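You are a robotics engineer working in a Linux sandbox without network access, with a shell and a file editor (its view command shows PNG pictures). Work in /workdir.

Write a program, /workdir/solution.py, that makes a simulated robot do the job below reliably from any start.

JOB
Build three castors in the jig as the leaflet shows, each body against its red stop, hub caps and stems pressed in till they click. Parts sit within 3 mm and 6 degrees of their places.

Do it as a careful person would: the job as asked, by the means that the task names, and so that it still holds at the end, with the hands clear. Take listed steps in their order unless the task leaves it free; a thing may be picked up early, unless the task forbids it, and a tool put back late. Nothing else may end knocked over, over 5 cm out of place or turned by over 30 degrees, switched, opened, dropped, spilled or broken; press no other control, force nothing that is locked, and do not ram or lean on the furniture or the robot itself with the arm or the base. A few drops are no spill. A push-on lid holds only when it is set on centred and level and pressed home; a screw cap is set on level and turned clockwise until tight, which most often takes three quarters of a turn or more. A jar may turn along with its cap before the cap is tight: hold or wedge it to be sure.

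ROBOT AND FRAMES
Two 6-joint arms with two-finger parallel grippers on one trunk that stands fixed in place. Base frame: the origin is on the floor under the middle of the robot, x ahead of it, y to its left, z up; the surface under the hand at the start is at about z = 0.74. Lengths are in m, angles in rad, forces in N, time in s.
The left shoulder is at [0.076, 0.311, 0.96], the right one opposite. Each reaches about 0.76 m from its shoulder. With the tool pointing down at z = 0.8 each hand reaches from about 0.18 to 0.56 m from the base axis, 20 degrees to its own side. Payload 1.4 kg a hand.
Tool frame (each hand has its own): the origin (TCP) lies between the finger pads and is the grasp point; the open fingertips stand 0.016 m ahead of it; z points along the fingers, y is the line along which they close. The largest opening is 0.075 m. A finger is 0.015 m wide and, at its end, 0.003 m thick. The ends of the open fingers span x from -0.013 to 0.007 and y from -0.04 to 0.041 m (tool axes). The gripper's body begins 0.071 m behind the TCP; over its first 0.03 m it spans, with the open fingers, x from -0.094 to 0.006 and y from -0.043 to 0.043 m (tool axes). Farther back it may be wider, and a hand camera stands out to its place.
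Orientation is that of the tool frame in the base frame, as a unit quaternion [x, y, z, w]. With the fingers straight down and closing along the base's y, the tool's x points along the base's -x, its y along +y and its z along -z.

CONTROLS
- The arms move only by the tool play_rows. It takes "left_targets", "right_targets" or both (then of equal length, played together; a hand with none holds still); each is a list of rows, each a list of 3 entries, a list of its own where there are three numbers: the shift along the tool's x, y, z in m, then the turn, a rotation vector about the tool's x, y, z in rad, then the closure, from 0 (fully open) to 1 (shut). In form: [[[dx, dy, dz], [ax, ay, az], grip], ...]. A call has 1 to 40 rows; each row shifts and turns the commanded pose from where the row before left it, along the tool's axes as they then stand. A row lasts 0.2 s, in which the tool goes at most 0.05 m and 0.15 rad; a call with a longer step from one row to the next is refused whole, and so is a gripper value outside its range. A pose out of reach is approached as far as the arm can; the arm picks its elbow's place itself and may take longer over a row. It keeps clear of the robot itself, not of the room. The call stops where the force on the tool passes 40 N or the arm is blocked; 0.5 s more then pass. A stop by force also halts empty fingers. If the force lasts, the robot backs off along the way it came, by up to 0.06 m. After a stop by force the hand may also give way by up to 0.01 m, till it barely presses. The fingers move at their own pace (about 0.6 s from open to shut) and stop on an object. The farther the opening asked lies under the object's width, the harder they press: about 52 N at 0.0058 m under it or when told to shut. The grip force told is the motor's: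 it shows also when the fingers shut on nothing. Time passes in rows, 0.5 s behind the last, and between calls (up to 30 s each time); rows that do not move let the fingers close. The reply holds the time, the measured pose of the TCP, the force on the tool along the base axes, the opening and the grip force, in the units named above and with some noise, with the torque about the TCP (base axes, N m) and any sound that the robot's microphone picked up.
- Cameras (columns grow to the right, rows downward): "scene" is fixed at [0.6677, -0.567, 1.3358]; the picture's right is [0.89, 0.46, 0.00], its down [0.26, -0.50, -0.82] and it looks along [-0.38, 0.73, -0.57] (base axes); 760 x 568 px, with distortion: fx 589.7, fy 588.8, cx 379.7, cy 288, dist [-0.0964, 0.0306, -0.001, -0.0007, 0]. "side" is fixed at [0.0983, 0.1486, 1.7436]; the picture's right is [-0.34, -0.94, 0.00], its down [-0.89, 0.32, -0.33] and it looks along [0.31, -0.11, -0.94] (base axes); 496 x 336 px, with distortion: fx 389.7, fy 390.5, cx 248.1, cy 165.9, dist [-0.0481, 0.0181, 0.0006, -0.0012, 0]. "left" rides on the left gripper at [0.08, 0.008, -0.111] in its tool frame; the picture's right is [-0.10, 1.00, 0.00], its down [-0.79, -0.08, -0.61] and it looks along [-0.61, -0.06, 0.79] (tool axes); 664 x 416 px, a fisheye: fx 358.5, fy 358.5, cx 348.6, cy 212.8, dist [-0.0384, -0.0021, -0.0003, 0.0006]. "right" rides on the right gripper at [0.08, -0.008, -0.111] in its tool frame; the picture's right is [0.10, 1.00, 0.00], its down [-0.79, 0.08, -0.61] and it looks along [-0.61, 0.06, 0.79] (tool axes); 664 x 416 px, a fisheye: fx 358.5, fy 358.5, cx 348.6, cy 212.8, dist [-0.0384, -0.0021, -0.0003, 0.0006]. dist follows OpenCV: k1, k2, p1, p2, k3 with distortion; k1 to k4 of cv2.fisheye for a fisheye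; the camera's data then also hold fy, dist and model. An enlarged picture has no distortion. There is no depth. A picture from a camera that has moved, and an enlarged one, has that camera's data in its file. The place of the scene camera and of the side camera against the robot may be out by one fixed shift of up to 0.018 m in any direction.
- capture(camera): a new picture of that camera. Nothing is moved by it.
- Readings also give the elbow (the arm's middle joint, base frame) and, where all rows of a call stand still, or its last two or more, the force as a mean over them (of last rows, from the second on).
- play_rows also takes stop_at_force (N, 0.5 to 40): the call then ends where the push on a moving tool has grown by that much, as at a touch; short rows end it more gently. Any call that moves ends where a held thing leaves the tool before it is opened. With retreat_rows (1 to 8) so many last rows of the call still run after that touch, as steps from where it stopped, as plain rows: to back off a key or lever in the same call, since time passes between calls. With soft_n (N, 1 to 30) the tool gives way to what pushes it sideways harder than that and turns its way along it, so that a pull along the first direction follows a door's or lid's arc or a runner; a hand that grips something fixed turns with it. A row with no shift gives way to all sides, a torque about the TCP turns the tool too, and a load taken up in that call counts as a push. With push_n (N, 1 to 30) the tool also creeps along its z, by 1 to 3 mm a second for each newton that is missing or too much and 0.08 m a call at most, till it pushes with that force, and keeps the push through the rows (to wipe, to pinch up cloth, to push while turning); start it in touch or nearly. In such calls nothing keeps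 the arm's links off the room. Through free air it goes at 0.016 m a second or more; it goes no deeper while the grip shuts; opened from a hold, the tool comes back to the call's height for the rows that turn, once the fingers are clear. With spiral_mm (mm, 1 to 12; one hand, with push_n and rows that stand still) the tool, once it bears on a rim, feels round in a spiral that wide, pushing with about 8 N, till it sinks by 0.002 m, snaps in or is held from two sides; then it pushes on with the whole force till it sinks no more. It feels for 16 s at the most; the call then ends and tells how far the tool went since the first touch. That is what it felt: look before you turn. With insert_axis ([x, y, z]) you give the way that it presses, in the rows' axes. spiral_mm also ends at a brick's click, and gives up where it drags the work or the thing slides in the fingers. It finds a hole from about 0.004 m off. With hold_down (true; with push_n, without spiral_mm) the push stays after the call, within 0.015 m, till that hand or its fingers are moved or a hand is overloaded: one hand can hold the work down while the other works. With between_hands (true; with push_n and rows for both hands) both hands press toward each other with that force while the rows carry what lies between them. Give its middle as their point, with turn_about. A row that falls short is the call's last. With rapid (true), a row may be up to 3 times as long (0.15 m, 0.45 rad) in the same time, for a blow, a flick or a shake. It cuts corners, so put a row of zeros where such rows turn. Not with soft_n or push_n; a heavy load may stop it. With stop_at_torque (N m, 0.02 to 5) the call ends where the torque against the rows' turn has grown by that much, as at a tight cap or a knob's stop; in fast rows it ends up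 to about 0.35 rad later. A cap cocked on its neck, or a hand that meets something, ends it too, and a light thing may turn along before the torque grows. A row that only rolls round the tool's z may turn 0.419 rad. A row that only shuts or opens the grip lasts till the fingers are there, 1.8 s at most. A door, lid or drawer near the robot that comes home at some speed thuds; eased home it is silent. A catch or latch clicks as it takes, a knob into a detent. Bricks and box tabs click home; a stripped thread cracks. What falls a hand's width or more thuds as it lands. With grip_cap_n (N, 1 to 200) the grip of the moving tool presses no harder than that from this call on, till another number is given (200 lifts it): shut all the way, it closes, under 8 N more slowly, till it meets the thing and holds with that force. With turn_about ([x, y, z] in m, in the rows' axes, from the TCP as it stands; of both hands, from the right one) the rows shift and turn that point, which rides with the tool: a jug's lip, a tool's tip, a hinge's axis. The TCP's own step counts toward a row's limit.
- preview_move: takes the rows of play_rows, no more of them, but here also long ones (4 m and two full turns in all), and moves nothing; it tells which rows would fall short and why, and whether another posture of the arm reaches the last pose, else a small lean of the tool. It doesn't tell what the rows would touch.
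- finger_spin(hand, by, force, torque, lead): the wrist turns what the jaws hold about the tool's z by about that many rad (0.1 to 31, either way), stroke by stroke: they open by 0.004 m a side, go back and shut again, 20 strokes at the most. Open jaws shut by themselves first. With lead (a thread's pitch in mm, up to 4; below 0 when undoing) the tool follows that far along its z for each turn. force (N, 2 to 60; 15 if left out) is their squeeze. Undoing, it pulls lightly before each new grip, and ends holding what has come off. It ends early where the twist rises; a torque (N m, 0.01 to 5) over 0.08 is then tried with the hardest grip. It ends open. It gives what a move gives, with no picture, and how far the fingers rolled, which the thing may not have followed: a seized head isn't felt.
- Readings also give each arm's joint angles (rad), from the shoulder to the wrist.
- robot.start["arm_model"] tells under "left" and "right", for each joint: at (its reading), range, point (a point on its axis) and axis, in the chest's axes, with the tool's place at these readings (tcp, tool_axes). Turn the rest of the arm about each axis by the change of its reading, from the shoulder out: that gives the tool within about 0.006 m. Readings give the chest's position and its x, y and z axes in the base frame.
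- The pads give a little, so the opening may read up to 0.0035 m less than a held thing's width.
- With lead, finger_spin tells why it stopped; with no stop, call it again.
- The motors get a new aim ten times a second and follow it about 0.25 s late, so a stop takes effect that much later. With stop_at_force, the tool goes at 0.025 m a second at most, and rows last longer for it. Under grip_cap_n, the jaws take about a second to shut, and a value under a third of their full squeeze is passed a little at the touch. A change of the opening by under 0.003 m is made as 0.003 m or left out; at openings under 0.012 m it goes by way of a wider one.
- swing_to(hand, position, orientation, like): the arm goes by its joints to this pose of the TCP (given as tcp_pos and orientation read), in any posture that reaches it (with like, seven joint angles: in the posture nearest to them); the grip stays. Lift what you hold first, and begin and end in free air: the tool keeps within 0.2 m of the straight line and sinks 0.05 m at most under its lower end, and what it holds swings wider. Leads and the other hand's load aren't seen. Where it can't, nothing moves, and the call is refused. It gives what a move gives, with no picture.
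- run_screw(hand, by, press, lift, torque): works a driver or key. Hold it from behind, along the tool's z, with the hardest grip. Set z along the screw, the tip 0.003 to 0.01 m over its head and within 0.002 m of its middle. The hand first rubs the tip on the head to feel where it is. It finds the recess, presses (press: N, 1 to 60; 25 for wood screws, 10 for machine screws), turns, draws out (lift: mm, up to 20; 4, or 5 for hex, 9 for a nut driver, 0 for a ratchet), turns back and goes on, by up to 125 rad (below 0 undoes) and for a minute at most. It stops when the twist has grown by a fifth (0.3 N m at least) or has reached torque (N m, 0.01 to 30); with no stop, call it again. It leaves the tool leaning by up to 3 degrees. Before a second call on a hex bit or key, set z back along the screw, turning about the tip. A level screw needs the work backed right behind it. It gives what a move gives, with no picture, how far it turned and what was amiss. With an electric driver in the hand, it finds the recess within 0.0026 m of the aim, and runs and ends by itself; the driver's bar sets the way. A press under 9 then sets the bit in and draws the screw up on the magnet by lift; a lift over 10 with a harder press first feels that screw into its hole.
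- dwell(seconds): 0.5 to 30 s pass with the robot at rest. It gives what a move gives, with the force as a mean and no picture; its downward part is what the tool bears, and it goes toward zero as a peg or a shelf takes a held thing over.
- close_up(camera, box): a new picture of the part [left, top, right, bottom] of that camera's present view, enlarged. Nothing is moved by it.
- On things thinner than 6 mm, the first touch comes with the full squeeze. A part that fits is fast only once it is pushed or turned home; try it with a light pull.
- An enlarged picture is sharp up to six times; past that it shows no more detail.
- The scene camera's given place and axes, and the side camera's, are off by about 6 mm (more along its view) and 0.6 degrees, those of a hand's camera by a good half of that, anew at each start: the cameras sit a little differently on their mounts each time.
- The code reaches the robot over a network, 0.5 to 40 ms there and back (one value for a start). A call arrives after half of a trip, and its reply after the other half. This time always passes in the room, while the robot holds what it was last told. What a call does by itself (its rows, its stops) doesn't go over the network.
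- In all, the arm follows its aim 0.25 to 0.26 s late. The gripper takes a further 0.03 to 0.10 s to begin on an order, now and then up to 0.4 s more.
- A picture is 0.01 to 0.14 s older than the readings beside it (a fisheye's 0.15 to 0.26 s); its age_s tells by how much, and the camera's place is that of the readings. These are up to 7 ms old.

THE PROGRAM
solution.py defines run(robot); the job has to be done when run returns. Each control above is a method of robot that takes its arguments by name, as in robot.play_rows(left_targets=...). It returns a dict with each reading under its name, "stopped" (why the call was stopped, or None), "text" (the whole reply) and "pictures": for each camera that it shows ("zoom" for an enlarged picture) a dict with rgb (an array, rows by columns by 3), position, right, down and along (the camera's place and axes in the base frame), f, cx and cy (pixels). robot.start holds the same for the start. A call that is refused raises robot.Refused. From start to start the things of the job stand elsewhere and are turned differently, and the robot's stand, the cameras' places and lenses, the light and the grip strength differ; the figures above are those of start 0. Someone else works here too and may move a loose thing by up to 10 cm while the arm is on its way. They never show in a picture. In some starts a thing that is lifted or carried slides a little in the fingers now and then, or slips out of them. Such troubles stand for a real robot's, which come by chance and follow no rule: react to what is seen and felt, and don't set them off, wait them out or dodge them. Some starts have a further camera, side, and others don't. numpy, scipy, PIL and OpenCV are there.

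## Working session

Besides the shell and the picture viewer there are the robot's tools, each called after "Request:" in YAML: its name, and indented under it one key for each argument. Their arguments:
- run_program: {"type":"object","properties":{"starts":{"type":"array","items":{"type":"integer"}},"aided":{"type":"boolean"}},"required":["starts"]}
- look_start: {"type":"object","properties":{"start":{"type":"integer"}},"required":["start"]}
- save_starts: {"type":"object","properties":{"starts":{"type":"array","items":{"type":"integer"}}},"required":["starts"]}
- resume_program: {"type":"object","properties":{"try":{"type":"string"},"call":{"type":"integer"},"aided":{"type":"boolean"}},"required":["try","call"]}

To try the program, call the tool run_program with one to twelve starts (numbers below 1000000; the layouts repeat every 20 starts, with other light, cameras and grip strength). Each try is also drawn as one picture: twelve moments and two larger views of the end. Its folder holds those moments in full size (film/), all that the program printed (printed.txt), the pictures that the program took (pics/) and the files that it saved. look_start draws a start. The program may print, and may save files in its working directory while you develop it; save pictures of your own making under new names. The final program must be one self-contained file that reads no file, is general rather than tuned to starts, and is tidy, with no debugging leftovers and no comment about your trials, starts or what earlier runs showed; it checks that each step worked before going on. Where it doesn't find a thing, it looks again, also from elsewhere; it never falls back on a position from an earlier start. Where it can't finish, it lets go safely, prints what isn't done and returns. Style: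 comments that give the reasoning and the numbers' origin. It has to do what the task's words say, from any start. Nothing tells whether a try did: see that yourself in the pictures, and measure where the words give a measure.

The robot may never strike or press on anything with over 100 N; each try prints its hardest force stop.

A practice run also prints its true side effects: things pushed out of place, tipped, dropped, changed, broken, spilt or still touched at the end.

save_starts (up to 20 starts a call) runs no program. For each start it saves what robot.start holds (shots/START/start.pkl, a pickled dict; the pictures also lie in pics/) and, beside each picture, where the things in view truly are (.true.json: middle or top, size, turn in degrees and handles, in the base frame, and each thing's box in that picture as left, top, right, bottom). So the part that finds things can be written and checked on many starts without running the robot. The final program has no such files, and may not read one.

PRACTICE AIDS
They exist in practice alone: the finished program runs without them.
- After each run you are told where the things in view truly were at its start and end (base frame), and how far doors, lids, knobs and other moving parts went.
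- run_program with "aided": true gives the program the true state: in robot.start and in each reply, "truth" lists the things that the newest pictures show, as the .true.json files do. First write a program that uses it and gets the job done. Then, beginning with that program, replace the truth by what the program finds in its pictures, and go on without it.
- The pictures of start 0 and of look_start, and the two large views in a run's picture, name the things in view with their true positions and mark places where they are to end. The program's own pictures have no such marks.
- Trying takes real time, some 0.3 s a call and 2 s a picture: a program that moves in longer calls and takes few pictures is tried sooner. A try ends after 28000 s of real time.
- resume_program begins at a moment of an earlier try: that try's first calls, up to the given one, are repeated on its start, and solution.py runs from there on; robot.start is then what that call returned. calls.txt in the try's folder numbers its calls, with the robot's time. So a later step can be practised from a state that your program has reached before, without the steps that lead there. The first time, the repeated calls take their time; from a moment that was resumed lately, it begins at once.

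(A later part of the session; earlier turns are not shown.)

```bash
cd /workdir; cat src/50_handling.py
```

```text
# ---------------------------------------------------------------- grips

class Grip:
    """The tool's pose in a part's frame, the width between the pads, and how little the grip is liked.

    A grip that does not `fit` serves only to move or turn a part on the board."""

    def __init__(self, tool, width, cost, fit=True):
        self.tool, self.width, self.cost, self.fit = tool, width * MM, cost, fit


def pinch(tilt, height, beyond=None):
    """The tool's pose with its pads on the z axis, leaning outward (towards x) by tilt degrees.

    The lower corner of the fingertip is `height` mm up, the leading one reaches `beyond` mm past the axis.
    """
    R = rot(-EY * tilt * DEG) @ FINGERS_DOWN
    tips = np.array([(FINGER_FRONT, 0, FINGER[0][0]), (FINGER[0][1], 0, FINGER[0][0])]) @ R.T
    beyond = 6 * np.cos(tilt * DEG) + 4 * abs(np.sin(tilt * DEG)) if beyond is None else beyond
    way = -1 if tilt < 0 else 1
    return pose(R, MM * np.array([way * (beyond - (way * tips[:, 0]).max()), 0, height - tips[:, 2].min()]))


def lean_cost(tilt):
    """A lean of 15 degrees puts the wrist over the fingertips. More lean reaches farther but sees worse;
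    an inward lean gets at what lies close to the robot's body."""
    return ((tilt - 15) / 30)**2


def upright_grips(width, height, tilts):
    return [Grip(pinch(tilt, height), width, lean_cost(tilt)) for tilt in tilts]


def body_grips():
    """By two flat faces of the socket's block, which square it, short of where the body widens.

    The finger's back slopes at 42 degrees, so the less the tool leans, the less of the block it gets."""
    def before(wall, tilt):
        height = max(3, 8 - tilt / 4)
        return pinch(tilt, height, wall - max(3, 0.5 + (BODY_HEIGHT / MM - height) * np.tan((42 - tilt) * DEG)))
    along = [Grip(shift(0, -23 * MM, 0) @ before(-26.1, tilt), 21.8, ((tilt - 26) / 18)**2)
             for tilt in (4, 11, 18, 25, 32, 39)]
    # Across the block's ends a finger is where the stop would be.
    across = [flat(-19 * MM, 0, 0, np.pi / 2) @ before(-22.3, tilt) for tilt in (18, 28, 38)]
    across.append(flat(-19 * MM, -29.5 * MM, 0, -np.pi / 2) @ pinch(0, 3))
    # By the boss and the flat beside it. Leaning steeply, two quarter turns right a body that fell on its back.
    boss = [inv(lie) @ flat(0, 0, 0, lie[2, 2] * way * DEG) @ pinch(tilt, 4, 5) for lie in (UPRIGHT, BODY_FLIPPED)
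            for way, tilts in ((249, (0, 20, 40, 46)), (69, (20, 0, -30, -36))) for tilt in tilts]
    return along + [Grip(tool, 42, 1, fit=False) for tool in across] + [Grip(tool, 40, 3, fit=False) for tool in boss]


def cap_grips():
    """Low on its wall. Two quarter turns right a cap that fell on its top; they take all the lean that the
    hand has over the board, 52 degrees outward and 38 inward."""
    others = [inv(lie) @ pinch(tilt, 3, 6.5) for lie in (UPRIGHT, CAP_FLIPPED) for tilt in (0, 20, 40, 52)]
    others += [inv(CAP_ON_SIDE) @ flat(4.5 * MM, 0, 0, way) @ pinch(tilt, 6)
               for way in (0, np.pi) for tilt in (0, 20, 40)]
    return upright_grips(22, 1.8, [-12, *range(8, 50, 6)]) + [Grip(tool, 22, 3, fit=False) for tool in others]


def stem_grips():
    """By the outer end, 2.5 mm short of the cradle's fork; less deep for a stem that lies on the board."""
    level = pose(rot(-EY * np.pi / 2))
    fitting = [Grip(level @ pinch(tilt, -depth, 10.5), 11, cost + ((tilt - 30) / 20)**2)
               for tilt in range(8, 46, 6) for depth, cost in ((4 + tilt / 9, 0), (3.8, 1.5))]
    # A fallen stem is taken by whichever end is free, and from either side.
    return fitting + [Grip(shift(0, 0, z * MM) @ level @ flat(0, 0, 0, way) @ pinch(tilt, -3.8, 4), width, 3, fit=False)
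                      for z, width in ((8, 11), (37, 10)) for way in (0, np.pi) for tilt in range(-36, 55, 18)]


# For each part: the room for the open fingers on each side, the squeeze in N, and the grips.
Handling = namedtuple('Handling', 'room squeeze grips')
HANDLING = {
    # Above the lowest 5 mm, which sink into the nest's ring.
    WHEEL: Handling(8 * MM, 30, upright_grips(50, 5, range(-24, 50, 8))),
    BODY: Handling(7 * MM, 60, body_grips()),
    CAP: Handling(9 * MM, 200, cap_grips()),
    # The steep grips near the tip stand a fallen axle up, those across its middle only carry it.
    AXLE: Handling(12 * MM, 30, upright_grips(8, 34, [-16, *range(0, 57, 8)])
                   + [Grip(pinch(tilt, 40, 4.3), 8, 3) for tilt in (58, 62, -52, -56, -60)]
                   + [Grip(pinch(tilt, 22, 5), 8, 1 + abs(abs(tilt) - 96) / 15)
                      for tilt in (96, -96, 84, -84, 110, -110, 122, -72)]),
    STEM: Handling(9 * MM, 200, stem_grips()),
}
RELEASE_ROOM = 5 * MM
# In the tool's frame: the stem's axis when the fingers' straight edge lies on its shank.
SHANK = np.array([FINGER_FRONT + 5.5, 0, 11]) * MM
# The least bend of the elbow to take a part and to fit one. Nearly stretched, the arm sags unevenly
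# and lands 2 mm off; bent by 0.75 rad and more, it lands within 1 mm.
BEND_TO_TAKE, BEND_TO_FIT = 0.4, 0.7
FROM_ABOVE = EZ * 0.05

# How a part is to be moved: by which arm and grip, and the tool's poses where it takes it and lets it go.
Way = namedtuple('Way', 'cost arm grip take leave')
NO_WAY = Way(np.inf, None, None, None, None)


def cheapest(options):
    return min(options, key=lambda option: option[0], default=None)


def spins(shape, T):
    """The turns about its axis that leave a part the same and the pads upright."""
    if shape is BODY:
        return [0.0]
    if abs(T[2, 2]) > 0.7:
        return np.arange(0, 360, 12) * DEG
    return [0.0] if shape is STEM else [0.0, np.pi]


def overlap(thing, tool):
    """How far the fingertips reach below the thing's top."""
    return corners(thing.solids())[:, 2].max() - corners([(FINGERS[1][0], tool)])[:, 2].min()


class Lost(Trouble):
    """A part is not where it was."""

    def __init__(self, thing):
        super().__init__(f'a {thing.shape.name} is not where it was')
        self.thing = thing


class Seat:
    """Where a part ends: its pose, the way it goes in and from how far, and its point that must hit."""

    def __init__(self, T, direction, depth, capture, mouth=(0, 0, 0), let_go=0.0, turn=0.0):
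        self.T, self.direction, self.depth, self.mouth = T, np.array(direction, float), depth, np.array(mouth, float)
        self.capture, self.let_go = capture, let_go
        self.target = apply(T, self.mouth) - self.direction * depth
        self.turned = T @ flat(0, 0, 0, turn) @ inv(T)
        self.approach = -self.direction * (depth - let_go + 25 * MM)

    def release(self):
        return moved(self.T, -self.direction * self.let_go)

    def seen_in(self, view):
        return self


class Socket(Seat):
    """A stem's seat. It goes with the body, which has half a millimetre of play on its axle and can swing."""

    def __init__(self, body):
        T = body.T @ STEM_IN_BODY
        super().__init__(T, T[:3, 2], STEM_PIN, 1.5 * MM, EZ * STEM_LENGTH)
        # A tip that meets the rim slides downward as the wrist gives, so it had better be high than low.
        self.target[2] += 0.5 * MM
        self.body, self.approach = body, self.approach + EZ * 12 * MM

    def seen_in(self, view):
        view.add(self.target + np.array(list(itertools.product((0, 0.02), (-0.012, 0.012), (-0.01, 0.01)))))
        if not view.resting(self.body, 0.4 * MM, 1.2 * DEG):
            view.resting(self.body, 1.1 * MM, 6 * DEG)
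        return Socket(self.body)


class Hands:
    """Takes parts, carries them and puts them down or in."""

    def __init__(self, bench):
        self.bench, self.working = bench, None
        self.failures = Counter()      # by (arm, grip), so that another try goes about it differently

    # -- planning

    @staticmethod
    def hold_cost(arm, tool, opening, bend, obstacles, approach=FROM_ABOVE):
        """How awkward it is for the open hand to stand there, coming that way; None if it cannot."""
        linkage, a = arm.linkage, arm.solve(tool, 0.1)
        if a is None or linkage.bend(a) < bend:
            return None
        before = [arm.solve(moved(tool, way)) for way in (approach, approach * [1, 1, 0])]
        if any(b is None for b in before):
            return None
        # The commanded pose, which the robot keeps off its body, lies some 5 mm from the true one.
        off_body = min(linkage.off_body(b) for b in (a, (a + before[0]) / 2, *before))
        if off_body < 6 * MM:
            return None
        hand = [(s, tool @ P) for s, P in hand_solids(opening)]
        if clearance(hand, obstacles, 0.6 * MM) < 0.5 * MM:
            return None
        # What lies under the fingertips is known well; with the hand lifted, what stands beside them tells.
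        beside = clearance([(s, moved(T, EZ * 8 * MM)) for s, T in hand], obstacles, 8 * MM)
        if beside < 2 * MM:
            return None
        posture = 0.03 / linkage.room(a)**2 + 0.15 / (linkage.bend(a) - bend + 0.25)**2 + 0.15 * a[5]**2 + 0.5 * a[4]**2
        return 2 * (1 - beside / (8 * MM)) + max(0, 2.75 - off_body / (8 * MM))**2 + posture

    def holds(self, thing, T, seat=None):
        """For each (arm, grip) that can be had on the thing at T, lying there or going into that seat:
        the least cost and the tool's pose."""
        (room, _, grips), bend, approach, found = HANDLING[thing.shape], BEND_TO_TAKE, FROM_ABOVE, {}
        if seat is not None:
            room, bend, approach, grips = RELEASE_ROOM, BEND_TO_FIT, seat.approach, [grip for grip in grips if grip.fit]
        for arm in self.bench.arms:
            obstacles = self.bench.obstacles(arm, but=thing, others=False)
            for grip in grips:
                opening = min(grip.width + 2 * room, WIDEST)
                tools = [T @ flat(0, 0, 0, spin) @ grip.tool for spin in spins(thing.shape, T)]
                costs = [(self.hold_cost(arm, tool, opening, bend, obstacles, approach), tool)
                         for tool in tools if tool[2, 2] < -0.3]
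                best = cheapest([option for option in costs if option[0] is not None])
                if best is not None:
                    found[arm, grip] = (best[0] + grip.cost / 2 + self.failures[arm, grip], best[1])
        return found

    def transfer(self, start, end):
        """The best Way from one set of holds to another; its cost is infinite if they have none in common."""
        ways = [Way(cost + end[arm, grip][0] + 0.3 * (arm is not self.working), arm, grip, tool, end[arm, grip][1])
                for (arm, grip), (cost, tool) in start.items() if (arm, grip) in end]
        return cheapest(ways) or NO_WAY

    # -- moving

    def park(self, arm):
        self.bench.travel(arm, arm.linkage.drawn_in(12 * DEG))

    def use(self, arm):
        if self.working not in (None, arm):
            self.park(self.working)
        self.working = arm

    def hover(self, arm, tool, lift, opening=None):
        a = arm.solve(moved(tool, lift))
        if a is None:
            a = arm.solve(tool)
            if a is None:
                raise Trouble('out of reach')
            a = arm.raised(a, lift[2])
        self.bench.travel(arm, a, opening)

    def close_round(self, thing, way, opening):
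        """Looks from above, goes down, looks again between the fingers and closes them to this opening.
        Returns the tool's pose in the part's frame that it has aimed at."""
        bench, arm, width = self.bench, way.arm, way.grip.width
        room, arm.squeeze, _ = HANDLING[thing.shape]
        planned, over = inv(thing.settled()) @ way.take, overlap(thing, way.take)
        self.use(arm)
        arm.grip = way.grip
        self.hover(arm, way.take, EZ * (over + 22 * MM), min(width + 2 * room, WIDEST))
        view = View(bench, arm)
        for other in bench.standing():
            # Someone may have moved a neighbour to where the fingers are going.
            near = other is not thing and other.nest is None and norm(other.middle() - thing.middle()) < 0.15
            if near and view.shows(other):
                if not view.resting(other, 3 * MM) and not view.enlarged(other).resting(other, 3 * MM):
                    raise Lost(other)
        view.resting(thing, 5 * MM, 8 * DEG)
        fit = view.enlarged(thing).resting(thing, 1.5 * MM)
        if thing.shape is CAP and thing.lie is UPRIGHT:
            # Only its bore tells a cap that lies on its top, and only a close-up shows that.
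            flipped = Thing(CAP, thing.place(), CAP_FLIPPED)
            if clearness(view.resting(flipped, 1.5 * MM)) > max(clearness(fit), 0.5):
                thing.rest(flipped.place(), CAP_FLIPPED)
                raise Trouble('the cap lies upside down')
        if not fit:
            raise Lost(thing)
        try:
            above = moved(thing.T @ planned, EZ * (over + 8 * MM))
            arm.follow(arm.line(arm.tool(), above) + arm.line(above, thing.T @ planned), 8 * MM)
            self.settle_round(arm, thing, planned)
            arm.set_opening(width + 5 * MM)
            arm.set_opening(opening)
            note('shut', arm.opening * 1e3, arm.reply[arm.side + '_finger_force'])  # DEV
        except Trouble:
            self.back_out(arm, thing)
            raise
        return planned

    @staticmethod
    def back_out(arm, thing):
        arm.get_in_step()
        arm.set_opening(arm.grip.width + 2 * HANDLING[thing.shape].room)
        arm.rise(max(overlap(thing, arm.tool()), 0) + 22 * MM)

    def take_hold(self, thing, way):
        arm, planned = way.arm, self.close_round(thing, way, 0)
        if not self.holding(arm):
            self.back_out(arm, thing)
            raise Lost(thing)
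        self.bench.fixtures += thing.forks()
        # Of the part's offset from the planned grip, the shut pads leave what lies in their plane.
        arm.grasp = nudge(gap(arm.tool(), thing.T @ planned) * [1, 0, 1, 0, 1, 0]) @ inv(planned)
        arm.held, arm.clearness = thing, 1.0

    def way_to_hold(self, thing, T):
        """The best Way to get the fingers round a part of a castor at T."""
        holds = self.holds(thing, T)
        way = self.transfer(holds, holds)
        if way is NO_WAY:
            raise Trouble(f'the {thing.shape.name} cannot be taken hold of again')
        return way

    def settle_round(self, arm, thing, planned):
        """Corrects the open fingers' place until the pads stand beside the part to a millimetre or two."""
        for attempt in range(6):
            view = View(self.bench, arm, corners(thing.solids()))
            # If it does not show in the hand's shadow, the look from above stands; the opening will tell.
            if not view.resting(thing, 1.5 * MM, 2 * DEG):
                view.resting(thing, 4 * MM, 5 * DEG)
            pads = apply(arm.tool(), PADS)
            miss = apply(thing.T @ planned, PADS) - pads
            note('pick miss', miss * 1e3, gap(arm.tool(), thing.T @ planned)[3:] / DEG)  # DEV
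            if (np.abs(miss) < np.array([1.4, 1.4, 1.0]) * MM * (1 + attempt / 3)).all():
                return
            # A hand that stays well above its place, try as it may, stands on something.
            if norm(miss) > 10 * MM or attempt > 0 and miss[2] < -4 * MM:
                break
            arm.follow(arm.steer(pads, miss + EZ * 6 * MM, miss), 3 * MM)
        raise Trouble(f'the fingers do not get round the {thing.shape.name}')

    def pick(self, thing, way):
        self.take_hold(thing, way)
        way.arm.rise(25 * MM)

    @staticmethod
    def holding(arm):
        """The pads give by up to 3.5 mm."""
        return -4.5 * MM < arm.opening - arm.grip.width < 1.5 * MM

    def look_at_held(self, arm, view):
        if not self.holding(arm):
            raise Trouble(f'the {arm.held.shape.name} has left the fingers')
        view.in_hand()

    @staticmethod
    def bringing(arm, tool, T):
        """The pose near `tool` that puts the held part at T; a round part may be turned any way about its axis."""
        if arm.held.shape is not BODY:
            now = tool[:3, :3] @ arm.grasp[:3, :3]
            T = pose(swing(now[:, 2], T[:3, 2]) @ now, T[:3, 3])
        return T @ inv(arm.grasp)

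    @staticmethod
    def let_go(arm):
        """Opens where the hand stands and goes up until it is clear of the part; from a castor's side, first back."""
        thing = arm.held
        arm.relax()
        thing.T, arm.held = arm.tool() @ arm.grasp, None
        arm.set_opening(arm.grip.width + 2 * RELEASE_ROOM)
        if thing.shape is STEM and thing.T[2, 3] > 25 * MM:
            arm.glide(moved(arm.tool(), -thing.T[:3, 2] * [1, 1, 0] * 12 * MM))
        arm.rise(overlap(thing, arm.tool()) + 25 * MM)

    def set_down(self, arm, tool, place, lie):
        thing = arm.held
        self.hover(arm, tool, EZ * 25 * MM)
        view = View(self.bench, arm)
        view.add(corners(thing.solids(arm.tool() @ arm.grasp)))
        self.look_at_held(arm, view)
        tool = self.bringing(arm, tool, place @ lie)
        above = moved(tool, EZ * 10 * MM)
        arm.follow(arm.line(arm.tool(), above) + arm.line(above, moved(tool, -EZ * 2.5 * MM)), 4 * MM, free=False)
        note('set down', (arm.tool()[2, 3] - tool[2, 3]) * 1e3, arm.load(tool[:3, 3]))  # DEV
        self.let_go(arm)
        thing.rest(place, lie)

    # -- fitting

    @staticmethod
    def surroundings(arm, seat):
        """The held part, and the nest under it."""
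        nest = [(JIG.rings[int(round(seat.T[1, 3] / PITCH)) + 1], np.eye(4))]
        return corners(arm.held.solids(arm.tool() @ arm.grasp) + nest)

    @staticmethod
    def depth(arm, seat, force=0.0):
        mouth = apply(arm.tool() @ arm.grasp, seat.mouth)
        return (mouth - arm.give(mouth, force * seat.direction) - seat.target) @ seat.direction

    def line_up(self, arm, seat, tool, aside):
        """Brings the held part to 3 mm before its seat. Returns the seat as last seen, and the miss that is left.

        An approach lands within about 0.8 mm, differently each time; it is repeated until one lands well."""
        def entry():
            T = seat.turned @ seat.T
            return moved(T, seat.target + aside - apply(T, seat.mouth) - seat.direction * 3 * MM)

        def approach(near):
            far = moved(near, -seat.direction * 9 * MM)
            return arm.line(arm.tool(), far) + arm.line(far, near)

        path, usual = approach(self.bringing(arm, tool, entry())), np.zeros(3)
        for attempt in range(12):
            arm.get_in_step()
            arm.follow(path, 4 * MM)
            view = View(self.bench, arm, self.surroundings(arm, seat))
            seat = seat.seen_in(view)
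            self.look_at_held(arm, view)
            mouth = apply(arm.tool() @ arm.grasp, seat.mouth)
            ahead = (seat.target - mouth) @ seat.direction
            miss = seat.target + aside - mouth - seat.direction * ahead
            near = self.bringing(arm, arm.tool(), entry())
            askew = norm(gap(arm.tool(), near)[3:])
            note('line up', 'ahead', ahead * 1e3, 'miss', miss * 1e3, 'askew', askew / DEG)  # DEV
            if askew > (1.2 + 0.15 * attempt) * DEG or norm(miss) > 4 * MM:
                path = approach(near)
            elif norm(miss) < seat.capture * (0.45 + 0.04 * attempt) and ahead < 7 * MM:
                return seat, miss
            else:
                # A miss that comes again and again is allowed for.
                usual += 0.3 * miss * (attempt > 0)
                way = 0.85 * miss + usual + seat.direction * (ahead - 3 * MM)
                path = arm.steer(mouth, way - seat.direction * 8 * MM, way)
        raise Trouble(f'the {arm.held.shape.name} would not line up')

    def enter(self, arm, seat, tool):
        """Gets the part started. What pictures tell worst is the distance, so further tries go round the aim."""
        across = np.linalg.svd(seat.direction[None])[2][1:]
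        along = unit(across @ (seat.target - apply(arm.tool(), arm.calibration.mount[:3, 3])) @ across)
        for i, j in ((0, 0), (0, 0), (-1, 0), (1, 0), (0, 1), (0, -1), (-2, 0), (2, 0)):
            aside = 0.8 * MM * (i * along + j * np.cross(seat.direction, along))
            seat, miss = self.line_up(arm, seat, tool, aside)
            mouth, trial = apply(arm.tool() @ arm.grasp, seat.mouth), min(7 * MM, seat.depth + 2 * MM)
            way = 0.4 * miss + seat.direction * (trial - self.depth(arm, seat))
            arm.follow(arm.steer(mouth, way), 1.2 * MM, free=False)
            slack, pushing = arm.aim.copy(), arm.pushing(mouth, seat.direction)
            for force in (0, 1.5, 3):
                if force:
                    arm.play(np.linspace(arm.aim, slack + force * pushing, 4)[1:])
                note('tried', aside * 1e3, force, self.depth(arm, seat, force) * 1e3, arm.load(seat.target))  # DEV
                if self.depth(arm, seat, force) > min(4.5 * MM, seat.depth - 0.3 * MM):
                    return seat
            arm.relax()
            arm.glide(moved(arm.tool(), -seat.direction * 10 * MM), 4 * MM, free=False)
        raise Trouble(f'the {arm.held.shape.name} would not go in')

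    def slide_home(self, arm, seat):
        end = moved(seat.release(), seat.direction * (0 if seat.let_go else 1.5 * MM))
        down = self.bringing(arm, arm.tool(), moved(seat.turned @ end, -seat.direction * 4 * MM))
        home = self.bringing(arm, arm.tool(), end)
        arm.follow(arm.line(arm.tool(), down) + arm.line(down, home), 4 * MM, free=False)
        note('home', (self.depth(arm, seat) - seat.depth) * 1e3, arm.load(seat.target))  # DEV

    def press(self, arm, seat):
        """Pushes ever harder until there is a click (such fits take 5 to 25 N), and eases off again."""
        arm.relax()
        point, clicks = apply(arm.tool(), PADS), arm.clicks
        stroke = max(seat.depth - self.depth(arm, seat), 0) + 1 * MM
        slack = arm.aim + arm.steer(point, seat.direction * stroke)[0] - arm.angles
        pushing = arm.pushing(point, seat.direction)
        for force in range(3, 34, 3):
            arm.play(np.linspace(arm.aim, slack + force * pushing, 4)[1:])
            note('press', force, arm.load(point), arm.reply[arm.side + '_force'], (apply(arm.tool(), PADS) - point) * 1e3, (self.depth(arm, seat, force) - seat.depth) * 1e3)  # DEV
            if arm.clicks > clicks:
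                break
        arm.play(np.linspace(arm.aim, slack, 3 + force // 3)[1:])

    @staticmethod
    def vice(stem, tilt):
        """The tool's pose with one pad behind the red stop and the other's straight edge on the stem's shank."""
        R = rot(-EZ * np.pi / 2) @ rot(-EY * tilt) @ FINGERS_DOWN
        shank, collar = apply(stem.T, np.outer((16 * MM, COLLAR), EZ))
        return pose(R, np.r_[(collar[0] + STOP_BACK) / 2, shank[1:]] - R @ SHANK)

    def clamp(self, stem, bite):
        """Presses a started stem home with the fingers as a vice, between its collar and the back of the stop.

        The jig lies loose and slides at some 10 N, less than a stem takes; the vice puts no load on it."""
        bench, ways = self.bench, []
        for arm, tilt in itertools.product(bench.arms, np.arange(4, 17, 3) * DEG):
            cost = self.hold_cost(arm, self.vice(stem, tilt), WIDEST, BEND_TO_TAKE, bench.obstacles(arm, stem, False))
            if cost is not None:
                ways.append((cost + (tilt / (8 * DEG) - 1)**2, arm, tilt))
        if not ways:
            raise Trouble('no hand can press the stem')
        _, arm, tilt = cheapest(ways)
        self.use(arm)
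        arm.squeeze = 200
        self.hover(arm, moved(self.vice(stem, tilt), -EY * 2 * MM), EZ * 55 * MM, WIDEST)
        if not View(bench, arm).enlarged(stem).resting(stem, 1.5 * MM, 2 * DEG):
            raise Trouble('the stem is not to be seen')
        beside = moved(self.vice(stem, tilt), -EY * 2 * MM)
        above = moved(beside, EZ * 45 * MM)
        try:
            arm.follow(arm.line(arm.tool(), above) + arm.line(above, beside), 6 * MM, free=False)
            self.lay_on_shank(arm, stem, tilt, bite)
            arm.set_opening(STOP_BACK - apply(stem.T, EZ * COLLAR)[0] + 4 * MM, relaxed=False)
            arm.set_opening(0, relaxed=False)
            arm.play([], rest=2)
            note('clamped', arm.opening * 1e3, arm.reply[arm.side + '_finger_force'], arm.clicks)  # DEV
            # Drawn away from the shank before it opens, the finger cannot swing the body off its stop again.
            arm.follow(arm.steer(apply(arm.tool(), SHANK), -EY * 2.5 * MM), 2 * MM, free=False)
        finally:
            arm.set_opening(WIDEST, relaxed=False)
            arm.follow(arm.steer(apply(arm.tool(), SHANK), -EY * 3 * MM), 2 * MM, free=False)
            arm.rise(55 * MM, 6 * MM)

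    def lay_on_shank(self, arm, stem, tilt, bite):
        """Moves the open vice sideways until its finger touches the stem, aiming `bite` beyond that."""
        for _ in range(6):
            view = View(self.bench, arm, corners(stem.solids() + [(FINGERS[1][0], arm.tool())]))
            view.resting(stem, 1.2 * MM, 1.5 * DEG)
            edge = apply(arm.tool(), SHANK)
            miss = apply(self.vice(stem, tilt), SHANK) - edge
            note('vice miss', miss * 1e3, gap(arm.tool(), self.vice(stem, tilt))[3:] / DEG)  # DEV
            if miss[1] < 0.4 * MM and abs(miss[0]) < 4 * MM and abs(miss[2]) < 3 * MM:
                return
            arm.follow(arm.steer(edge, miss + np.array([0, -2.5, 6]) * MM, miss + EY * bite), 2 * MM, free=False)

    def square_up(self, stem, home):
        """Swings a body onto its stop: the fingers close loosely round the stem's end where that ought to be."""
        slack = 0.8 * MM
        way = self.way_to_hold(stem, moved(home, -EY * slack))
        self.close_round(stem, way, way.grip.width + 2 * slack)
        self.back_out(way.arm, stem)
```

```bash
cd /workdir; cat src/40_bench.py; cat plan3.py
```

```text
# ---------------------------------------------------------------- the bench
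# From here on all poses are in the jig's frame. The board, which carries the jig and the leaflet's
# stand, was measured in pictures from above.

GROUND = [block(-190, 410, -315, 315, -40, 0, 9), block(-900, 900, -900, 900, -60, -BOARD / MM, 9)]
LEAFLET = Solid(MM * np.array([(x, y, z) for y in (-220, 215)
                               for x, z in ((200, 0), (410, 0), (410, 330), (380, 330))]), 15 * MM)
# Whatever else lies on the table keeps a hand's width from the board; it is taken as 7 cm high.
CLUTTER = block(-400, 600, -800, -420, -10, 70, 20 * MM)
# The forks of a stem's cradle, in the frame of the stem (x down).
FORKS = [block(0, 17, -9, 9, z, z + 4, 2 * MM) for z in (13, 38)]

UPRIGHT = np.eye(4)
CRADLED = pose(rot(EY * np.pi / 2), (0, 0, 17 * MM))
BODY_FLIPPED = pose(rot(EX * np.pi), EZ * BODY_HEIGHT)
BODY_ON_SIDE = pose(rot(EX * np.pi / 2), EZ * 34 * MM)     # on the long face of the socket's block
CAP_FLIPPED = pose(rot(EX * np.pi), EZ * CAP_HEIGHT)
CAP_ON_SIDE = pose(rot(EY * np.pi / 2), EZ * 11 * MM)


def toppled(rim, end, length):
    """The lie of a round thing that rests on the rim of its head and on its end; its z points along x."""
    slope = np.arctan2(rim - end, length)
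    return pose(rot(EY * (np.pi / 2 + slope)), (0, 0, rim * np.cos(slope)))


AXLE_LYING = toppled(10 * MM, 4 * MM, 60 * MM)
STEM_LYING = toppled(5.4 * MM, 8 * MM, COLLAR)


def ground(P):
    """The height of what lies under these points: the table, the board or the jig's plate."""
    def within(solid):
        return ((solid.corners.min(0) < P) & (P < solid.corners.max(0)))[..., :2].all(-1)
    return np.where(within(JIG.solids[0]), PLATE, np.where(within(GROUND[0]), 0.0, -BOARD))


def clearance(moving, fixed, enough):
    """The least gap between two lists of (solid, pose), or `enough` if it is more."""
    if not moving or not fixed:
        return enough
    centres, radii = zip(*[(np.array([apply(T, s.middle) for s, T in items]), np.array([s.radius for s, _ in items]))
                           for items in (moving, fixed)])
    apart = np.linalg.norm(centres[0][:, None] - centres[1], axis=2) - radii[0][:, None] - radii[1]
    least = enough
    for i, j in np.argwhere(apart < enough):
        (a, A), (b, B) = moving[i], fixed[j]
        D = inv(B) @ A
        if b.distance(apply(D, a.middle)) - a.radius < least:
            least = min(least, b.distance(apply(D, a.points)).min())
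            if len(b.points) > 8:
                least = min(least, a.distance(apply(inv(D), b.points)).min())
    return least


def root_of(cov):
    values, vectors = np.linalg.eigh(cov)
    return vectors * np.sqrt(np.maximum(values, 0))


class Thing:
    """A loose part: its pose T as last seen, and how it lies on a level surface at height `level`."""

    def __init__(self, shape, place, lie=UPRIGHT):
        self.shape, self.nest = shape, None
        self.rest(place, lie)

    def rest(self, place, lie):
        self.T, self.lie, self.level = place @ lie, lie, place[2, 3]

    def place(self, T=None):
        """The level frame under the thing."""
        P = (self.T if T is None else T) @ inv(self.lie)
        if self.nest is not None and self.lie is UPRIGHT:
            # The axle's play in its nest, and the part's on the axle, come to about a millimetre.
            P[:2, 3] = np.clip(P[:2, 3], *np.add.outer((-1.2 * MM, 1.2 * MM), (0, (self.nest - 1) * PITCH)))
        return flat(*P[:2, 3], self.level, heading(P[:3, 0]))

    def settled(self, T=None):
        """Its pose without the errors in height and tilt that a picture leaves."""
        return self.place(T) @ self.lie

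    def lean(self, T):
        """Takes the pose T, which pictures tell to some 5 degrees and 6 mm of height. Within that, the thing
        keeps its lie; in another one, its lowest point touches the ground if it comes that near."""
        self.T = T
        self.level = float(ground(self.middle()))
        off = gap(self.settled(), T)
        if norm(off[:3]) < 6 * MM and norm(off[3:]) < 5 * DEG:
            self.T = self.settled()
        else:
            lowest = min(corners(self.solids()), key=lambda point: point[2])
            sunk = ground(lowest) - lowest[2]
            T = moved(T, EZ * sunk * (abs(sunk) < 6 * MM))
            self.rest(self.place(T), inv(self.place(T)) @ T)

    def middle(self):
        ends = corners(self.solids())
        return (ends.min(0) + ends.max(0)) / 2

    def solids(self, T=None):
        return [(s, self.T if T is None else T) for s in self.shape.solids]

    def forks(self):
        return [(s, self.T) for s in FORKS] if self.lie is CRADLED else []


class View:
    """What a hand's camera sees from where it stands. If the jig shows, it sets the camera's pose right."""

    def __init__(self, bench, arm, close=None):
        self.bench, self.arm, self.pictures = bench, arm, []
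        self.camera, self.cov = arm.calibration.camera(arm.angles)
        self.hand = [(s, inv(arm.calibration.mount) @ T) for s, T in hand_solids(arm.opening)[:7]]
        self.add(close)

    def add(self, close=None):
        """Takes the whole picture, or an enlarged one that holds the given points."""
        self.pictures.append(self.take(close))
        fit = Fit(self.pictures, JIG, inv(self.camera), 1.3 * root_of(self.cov), self.cover(jig=False))
        note('jig', self, fit)  # DEV
        self.anchor(fit, learn=close is None)

    def anchor(self, fit, learn):
        calibration = self.arm.calibration
        self.anchored = fit.count >= 40 and fit.share > 0.36
        if self.anchored:
            self.camera, self.cov = inv(fit.T), fit.cov
            if learn and fit.share > 0.55:
                calibration.learn(self.arm.angles, self.camera, fit.own_cov)
        self.arm.drift = self.camera @ inv(calibration.camera(self.arm.angles)[0])

    def take(self, points=None):
        arm = self.arm
        if points is None:
            return Picture(arm.call('capture', camera=arm.side)['pictures'][arm.side])
        u = arm.lens.project(apply(inv(self.camera), points))
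        if not self.pictures:
            # A view's first picture should show enough of the jig as well, if it then still enlarges threefold.
            jig = visible_edges(arm.lens, JIG, inv(self.camera), self.cover(jig=False))[1]
            both = np.vstack([u, jig[np.argsort(np.abs(jig - u.mean(0)).max(1))[:60]]])
            u = both if np.ptp(both, axis=0).max() < max(220, 1.3 * np.ptp(u, axis=0).max()) else u
        half = float(np.clip(np.ptp(u, axis=0).max() / 2 + 12, 56, arm.lens.height / 2 - 2))
        middle = np.clip((u.min(0) + u.max(0)) / 2, half + 1, np.array([arm.lens.width, arm.lens.height]) - half - 1)
        box = np.r_[middle - half, middle + half].round().astype(int).tolist()
        return Picture(arm.call('close_up', camera=arm.side, box=box)['pictures']['zoom'])

    def cover(self, but=None, jig=True):
        """All that may stand in the way of the view, in the camera's frame."""
        arm, back = self.arm, inv(self.camera)
        items = list(self.hand)
        if arm.held is not None and arm.held is not but:
            items += arm.held.solids(inv(arm.calibration.mount) @ arm.grasp)
        others = [item for thing in self.bench.standing() if thing is not but for item in thing.solids()]
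        others.append((SLAB, arm.calibration.chest))
        if jig:
            rings = JIG.walls if but is not None and but.shape is AXLE else JIG.rings
            others += [(s, np.eye(4)) for s in JIG.solids[1:] + rings]
        return items + [(s, back @ T) for s, T in others]

    def fit(self, thing, T, root):
        """Fits a thing that should be at T, unsure by `root` along and about the jig's axes."""
        own = adjoint(pose(T[:3, :3].T)) @ root
        both = np.c_[own, adjoint(inv(T)) @ root_of(self.cov)]
        fit = Fit(self.pictures, thing.shape, inv(self.camera) @ T, root_of(both @ both.T), self.cover(thing))
        fit.seen = self.camera @ fit.T
        note('fit', self, fit)  # DEV
        return fit

    def resting(self, thing, sd, yaw_sd=4 * DEG):
        """Looks for a thing where it was last; if it is there, its pose is brought up to date."""
        root = spread([sd, sd, 0.3 * MM], [0.3 * DEG, 0.3 * DEG, yaw_sd])
        fit = self.fit(thing, thing.settled(), root)
        # In a close-up, a highlight or a shadow's edge can catch the fit: set out again from round about.
        for aside in (0 * EX, EX, -EX, EY, -EY) if sd > MM and self.pictures[-1].model is None else ():
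            if clearness(fit) < 0.6:
                start = moved(thing.settled(fit.seen), 1.3 * sd * aside)
                fit = max(fit, self.fit(thing, start, root), key=lambda f: f.borne.sum())
        if fit:
            thing.T = fit.seen
        return fit

    def grounded(self, thing, T):
        """The pose T, shifted along the line of sight until the thing's lowest point is on the ground."""
        points = corners(thing.solids(T))
        sight = points.mean(0) - self.camera[:3, 3]
        return moved(T, sight / sight[2] * (ground(points) - points[:, 2]).max())

    def lookalikes(self, thing):
        """Poses with much the same outline as the thing's: whatever has fallen may lean on an edge,
        and a long part may be mistaken along its axis or end for end."""
        T, middle = thing.T, thing.middle()
        if thing.shape in (AXLE, STEM):
            hinge = unit(np.cross(middle - self.camera[:3, 3], T[:3, 2]))
            axes = [(end * rot(hinge * tilt * DEG) @ T[:3, 2], tilt) for tilt in range(-45, 46, 15) for end in (1, -1)]
            turns = [(rot(EZ * heading(axis)) @ rot(EY * np.arccos(axis[2])), along * MM, tilt)
                     for axis, tilt in axes for along in (range(-6, 7, 6) if tilt else range(-24, 25, 8))]
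        else:
            turns = [(rot(rot(EZ * way * DEG) @ EX * tilt * DEG) @ T[:3, :3], 0, tilt)
                     for tilt in (0, 10, 20, 30) for way in range(0, 360 if tilt else 1, 45)]
        poses = [(pose(R, middle + R[:, 2] * along - R @ apply(inv(T), middle)), tilt) for R, along, tilt in turns]
        return [self.grounded(thing, P) if tilt else P for P, tilt in poses]

    def guesses(self, thing):
        """The clearest few fits to a close-up, for a thing whose lie is in doubt."""
        starts = self.lookalikes(thing)
        del self.pictures[1:]
        self.add(corners([item for start in starts for item in thing.solids(start)]))
        return sorted((self.fit(thing, start, spread(3 * MM, 4 * DEG)) for start in starts), key=clearness)[:-6:-1]

    def refit(self, thing, fit):
        """Sets out from a fit in another view, which leaves little doubt but along that line of sight."""
        doubt = adjoint(pose(fit.seen[:3, :3])) @ root_of(fit.cov)
        return self.fit(thing, fit.seen, np.c_[2.5 * doubt, spread(1 * MM, 1.5 * DEG)])

    def shows(self, thing):
        """Whether the thing's place is near and nearly all in sight."""
        T = inv(self.camera) @ thing.T
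        count = len(visible_edges(self.pictures[0], thing.shape, T, self.cover(thing), border=20)[0])
        whole = len(visible_edges(self.pictures[0], thing.shape, T, [], border=-500)[0])
        return norm(T[:3, 3]) < 0.33 and count > 0.8 * whole > 0

    def enlarged(self, thing):
        """This view with a close-up of the thing in place of its earlier ones."""
        del self.pictures[1:]
        self.add(corners(thing.solids()))
        return self

    def held_fit(self, pictures, grasp, scales):
        """The pads fix a held thing sideways; in their plane it may slide or pivot."""
        arm, fits = self.arm, []
        back = adjoint(inv(grasp) @ shift(0, 0, 10 * MM))
        for scale in scales:
            root = back @ spread(np.array([1.2 * scale, 0.4, 1.2 * scale]) * MM,
                                 np.array([min(scale, 1), 2 * scale, min(scale, 1)]) * DEG)
            fits.append(Fit(pictures, arm.held.shape, inv(arm.calibration.mount) @ grasp, root, self.cover(arm.held)))
        # A freer fit has to be clearly better, or the estimate would wander where the picture tells little.
        return fits[np.argmax([clearness(fit) - 0.03 * k for k, fit in enumerate(fits)])]

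    def in_hand(self):
        """Measures how the held thing sits in the fingers, if the pictures tell it clearly."""
        arm, mount = self.arm, self.arm.calibration.mount
        fit = self.held_fit(self.pictures, arm.grasp, (0.35, 1, 3))
        note('held', self, fit, clearness(fit))  # DEV
        if clearness(fit) < min(arm.clearness - 0.1, 0.58):
            # It may have slid a long way, which it does downward, and have swung about the pads.
            whole, down = [self.take()], unit(-arm.tool()[2, :3] * [1, 0, 1])
            starts = [moved(shift(*PADS) @ pose(rot(EY * swung * DEG), -PADS) @ arm.grasp, down * slid * MM)
                      for slid in range(0, 25, 6) for swung in (0, -18, 18)]
            rough = mount @ max((self.held_fit(whole, start, [2.5]) for start in starts), key=clearness).T
            self.add(corners(arm.held.solids(arm.tool() @ rough)))
            both = whole + self.pictures[-1:]
            fits = [self.held_fit(both, grasp, (0.35, 1)) for grasp in (mount @ fit.T, rough)]
            fit = fits[clearness(fits[1]) > clearness(fits[0]) + 0.03]
            note('slid?', self, fit, clearness(fits[0]), clearness(fits[1]), gap(arm.grasp, mount @ fit.T) * 1e3)  # DEV
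        if clearness(fit) > 0.42:
            arm.grasp, arm.clearness = mount @ fit.T, clearness(fit)


def corners(items):
    return np.vstack([apply(T, s.corners) for s, T in items])


class Bench:
    """All that is known to stand on the table."""

    def __init__(self, arms):
        self.arms, self.things = arms, []
        self.fixtures = [(s, np.eye(4)) for s in GROUND + [LEAFLET, CLUTTER] + JIG.solids + JIG.rings]

    def standing(self):
        return [t for t in self.things if all(t is not arm.held for arm in self.arms)]

    def taken(self):
        fixed = [(s, np.eye(4)) for s in JIG.rings + JIG.solids[1:] + [LEAFLET]]
        return [item for thing in self.standing() for item in thing.solids()] + fixed

    def vacant(self, point):
        return all(solid.distance(apply(inv(T), point)) > 0 for solid, T in self.taken())

    def has_room(self, thing):
        return clearance(thing.solids(), self.taken(), 0.0) > -2.5 * MM

    def obstacles(self, arm, but=None, others=True):
        items = list(self.fixtures)
        for thing in self.standing():
            items += thing.forks() + (thing.solids() if thing is not but else [])
        for other in self.arms:
            if others and other is not arm:
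                items += self.hand(other, other.tool(), other.opening)
        return items

    @staticmethod
    def hand(arm, T, opening):
        items = [(s, T @ P) for s, P in hand_solids(opening)]
        return items + (arm.held.solids(T @ arm.grasp) if arm.held is not None else [])

    def travel(self, arm, goal, opening=None):
        """Takes the arm to these angles by the lowest way that is clear, so that nothing can fall far."""
        arm.get_in_step()
        obstacles = self.obstacles(arm)
        widest = max(arm.opening, opening or 0)
        start, routes = arm.angles, []
        heights = [arm.tool(a)[2, 3] for a in (start, goal)]
        for level in [-1] + list(np.arange(min(heights) + 0.02, 0.26, 0.02)):
            via = [arm.raised(a, level - z) if level > z else a for a, z in zip((start, goal), heights)]
            path = [start, *via, goal]
            samples = [a for p, q in zip(path, path[1:])
                       for a in np.linspace(p, q, int(np.abs(q - p).max() / 0.03) + 2)[1:]]
            ends = [arm.tool(a)[:3, 3] for a in (start, goal)]
            spare = 0.0
            for a in samples:
                T = arm.tool(a)
                # Near its ends the way is as tight as they are; in between the hand trails by a centimetre.
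                wanted = min(16 * MM, 0.3 * min(norm(T[:3, 3] - end) for end in ends))
                free = min(clearance(self.hand(arm, T, widest), obstacles, wanted), arm.linkage.off_body(a))
                spare = min(spare, free - wanted)
                if routes and spare < routes[-1][0]:
                    break
            else:
                routes.append((spare, path))
            if spare >= 0:
                break
        spare, path = routes[-1]
        if spare < -12 * MM:
            raise Trouble('no clear way for the hand')
        arm.follow(path[1:], opening=opening)
        arm.get_in_step()
"""plan3.py layout : planner on odd lies"""
exec(open('/workdir/world.py').read())
def note(*a): pass
NAMES={id(v):k for k,v in list(globals().items()) if isinstance(v,np.ndarray) and v.shape==(4,4)}
def case(s,shape,step,T,lie):
    job=world(s); H=job.hands; out=[]
    def pick(thing,way): H.working=way.arm; H.cur=thing; H.take=way.take
    def set_down(arm,tool,place,lie):
        t=H.cur; out.append('[%s ->%s %s yaw%.0f tilt %.0f/%.0f]'%(arm.side[0],(place[:2,3]*1e3).round().astype(int),NAMES.get(id(lie)),heading(place[:3,0])/DEG,np.arccos(-H.take[2,2])/DEG,np.arccos(-tool[2,2])/DEG)); t.rest(place,lie)
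    H.pick,H.set_down=pick,set_down; H.working=job.arms[0]; t0=time.time()
    for k,(sh,_) in enumerate(STEPS[:step+1]):
        for nest in (0,1,2)[:2 if k==step else 3]:
            t=job.loose(sh)[0]; seat=job.seat(nest)
            t.rest(seat.T@inv(IN_SOCKET),IN_SOCKET) if sh is STEM else t.rest(seat.T,UPRIGHT); t.nest=nest; job.castors[nest].append(t)
    t=job.loose(shape)[0]; t.rest(T,lie)
    if shape is STEM: job.bench.fixtures+=[(f,flat(.1,y,0)@CRADLED) for f in FORKS for y in(.151,.206,.261)]
    try: t,w=job.choose(shape,2); out.append('%s%.1f'%(w.arm.side[0],w.cost))
    except Trouble as e: out.append('FAIL')
    print(s,shape.name,(T[:2,3]*1e3).round(),'%.0f'%(heading(T[:3,0])/DEG),' '.join(out),' %.0fs'%(time.time()-t0),flush=True)
if __name__=='__main__':
  rng=np.random.default_rng(1)
  for s in map(int,sys.argv[2:]):
    if sys.argv[1]=='body':
        for xy in ((-.09,-.03),(.04,-.19),(.095,.0)): case(s,BODY,2,flat(*xy,0,rng.uniform(-3,3)),BODY_FLIPPED)
    if sys.argv[1]=='cap':
        for xy in ((-.087,-.07),(.079,.007)): case(s,CAP,4,flat(*xy,0,rng.uniform(-3,3)),CAP_FLIPPED)
        case(s,CAP,4,flat(.11,.03,0,rng.uniform(-3,3)),CAP_ON_SIDE)
    if sys.argv[1]=='stem':
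        case(s,STEM,5,flat(.0955,.151,0),pose(rot(EY*45*DEG),EZ*3.9*MM))
        for xy in ((-.09,.08),(.085,.1)): case(s,STEM,5,flat(*xy,0,rng.uniform(-3,3)),STEM_LYING)
```

```bash
cd /workdir; ls runs/043_start113 runs/043_start113/film | head -40; sed -n 500,520p runs/043_start113/calls.txt | cut -c1-160
```

```text
runs/043_start113:
calls.txt
film
film.png
log.txt
pics
printed.txt
rec.pkl
solution.py

runs/043_start113/film:
00_0s.png
01_41s.png
02_66s.png
03_113s.png
04_146s.png
05_216s.png
06_279s.png
07_391s.png
08_491s.png
09_688s.png
10_804s.png
11_907s.png
500 818.6 s close_up
501 820.8 s play_rows
502 820.8 s close_up
503 823.0 s play_rows
504 823.0 s close_up
505 824.2 s play_rows
506 825.3 s play_rows
507 827.2 s play_rows
508 830.1 s play_rows
509 830.8 s swing_to
510 833.1 s play_rows
511 835.5 s play_rows
512 835.5 s capture
513 839.4 s play_rows
514 839.4 s capture
515 849.3 s play_rows
516 849.3 s capture
517 849.3 s close_up
518 885.0 s play_rows
519 885.1 s capture
520 885.1 s close_up
```

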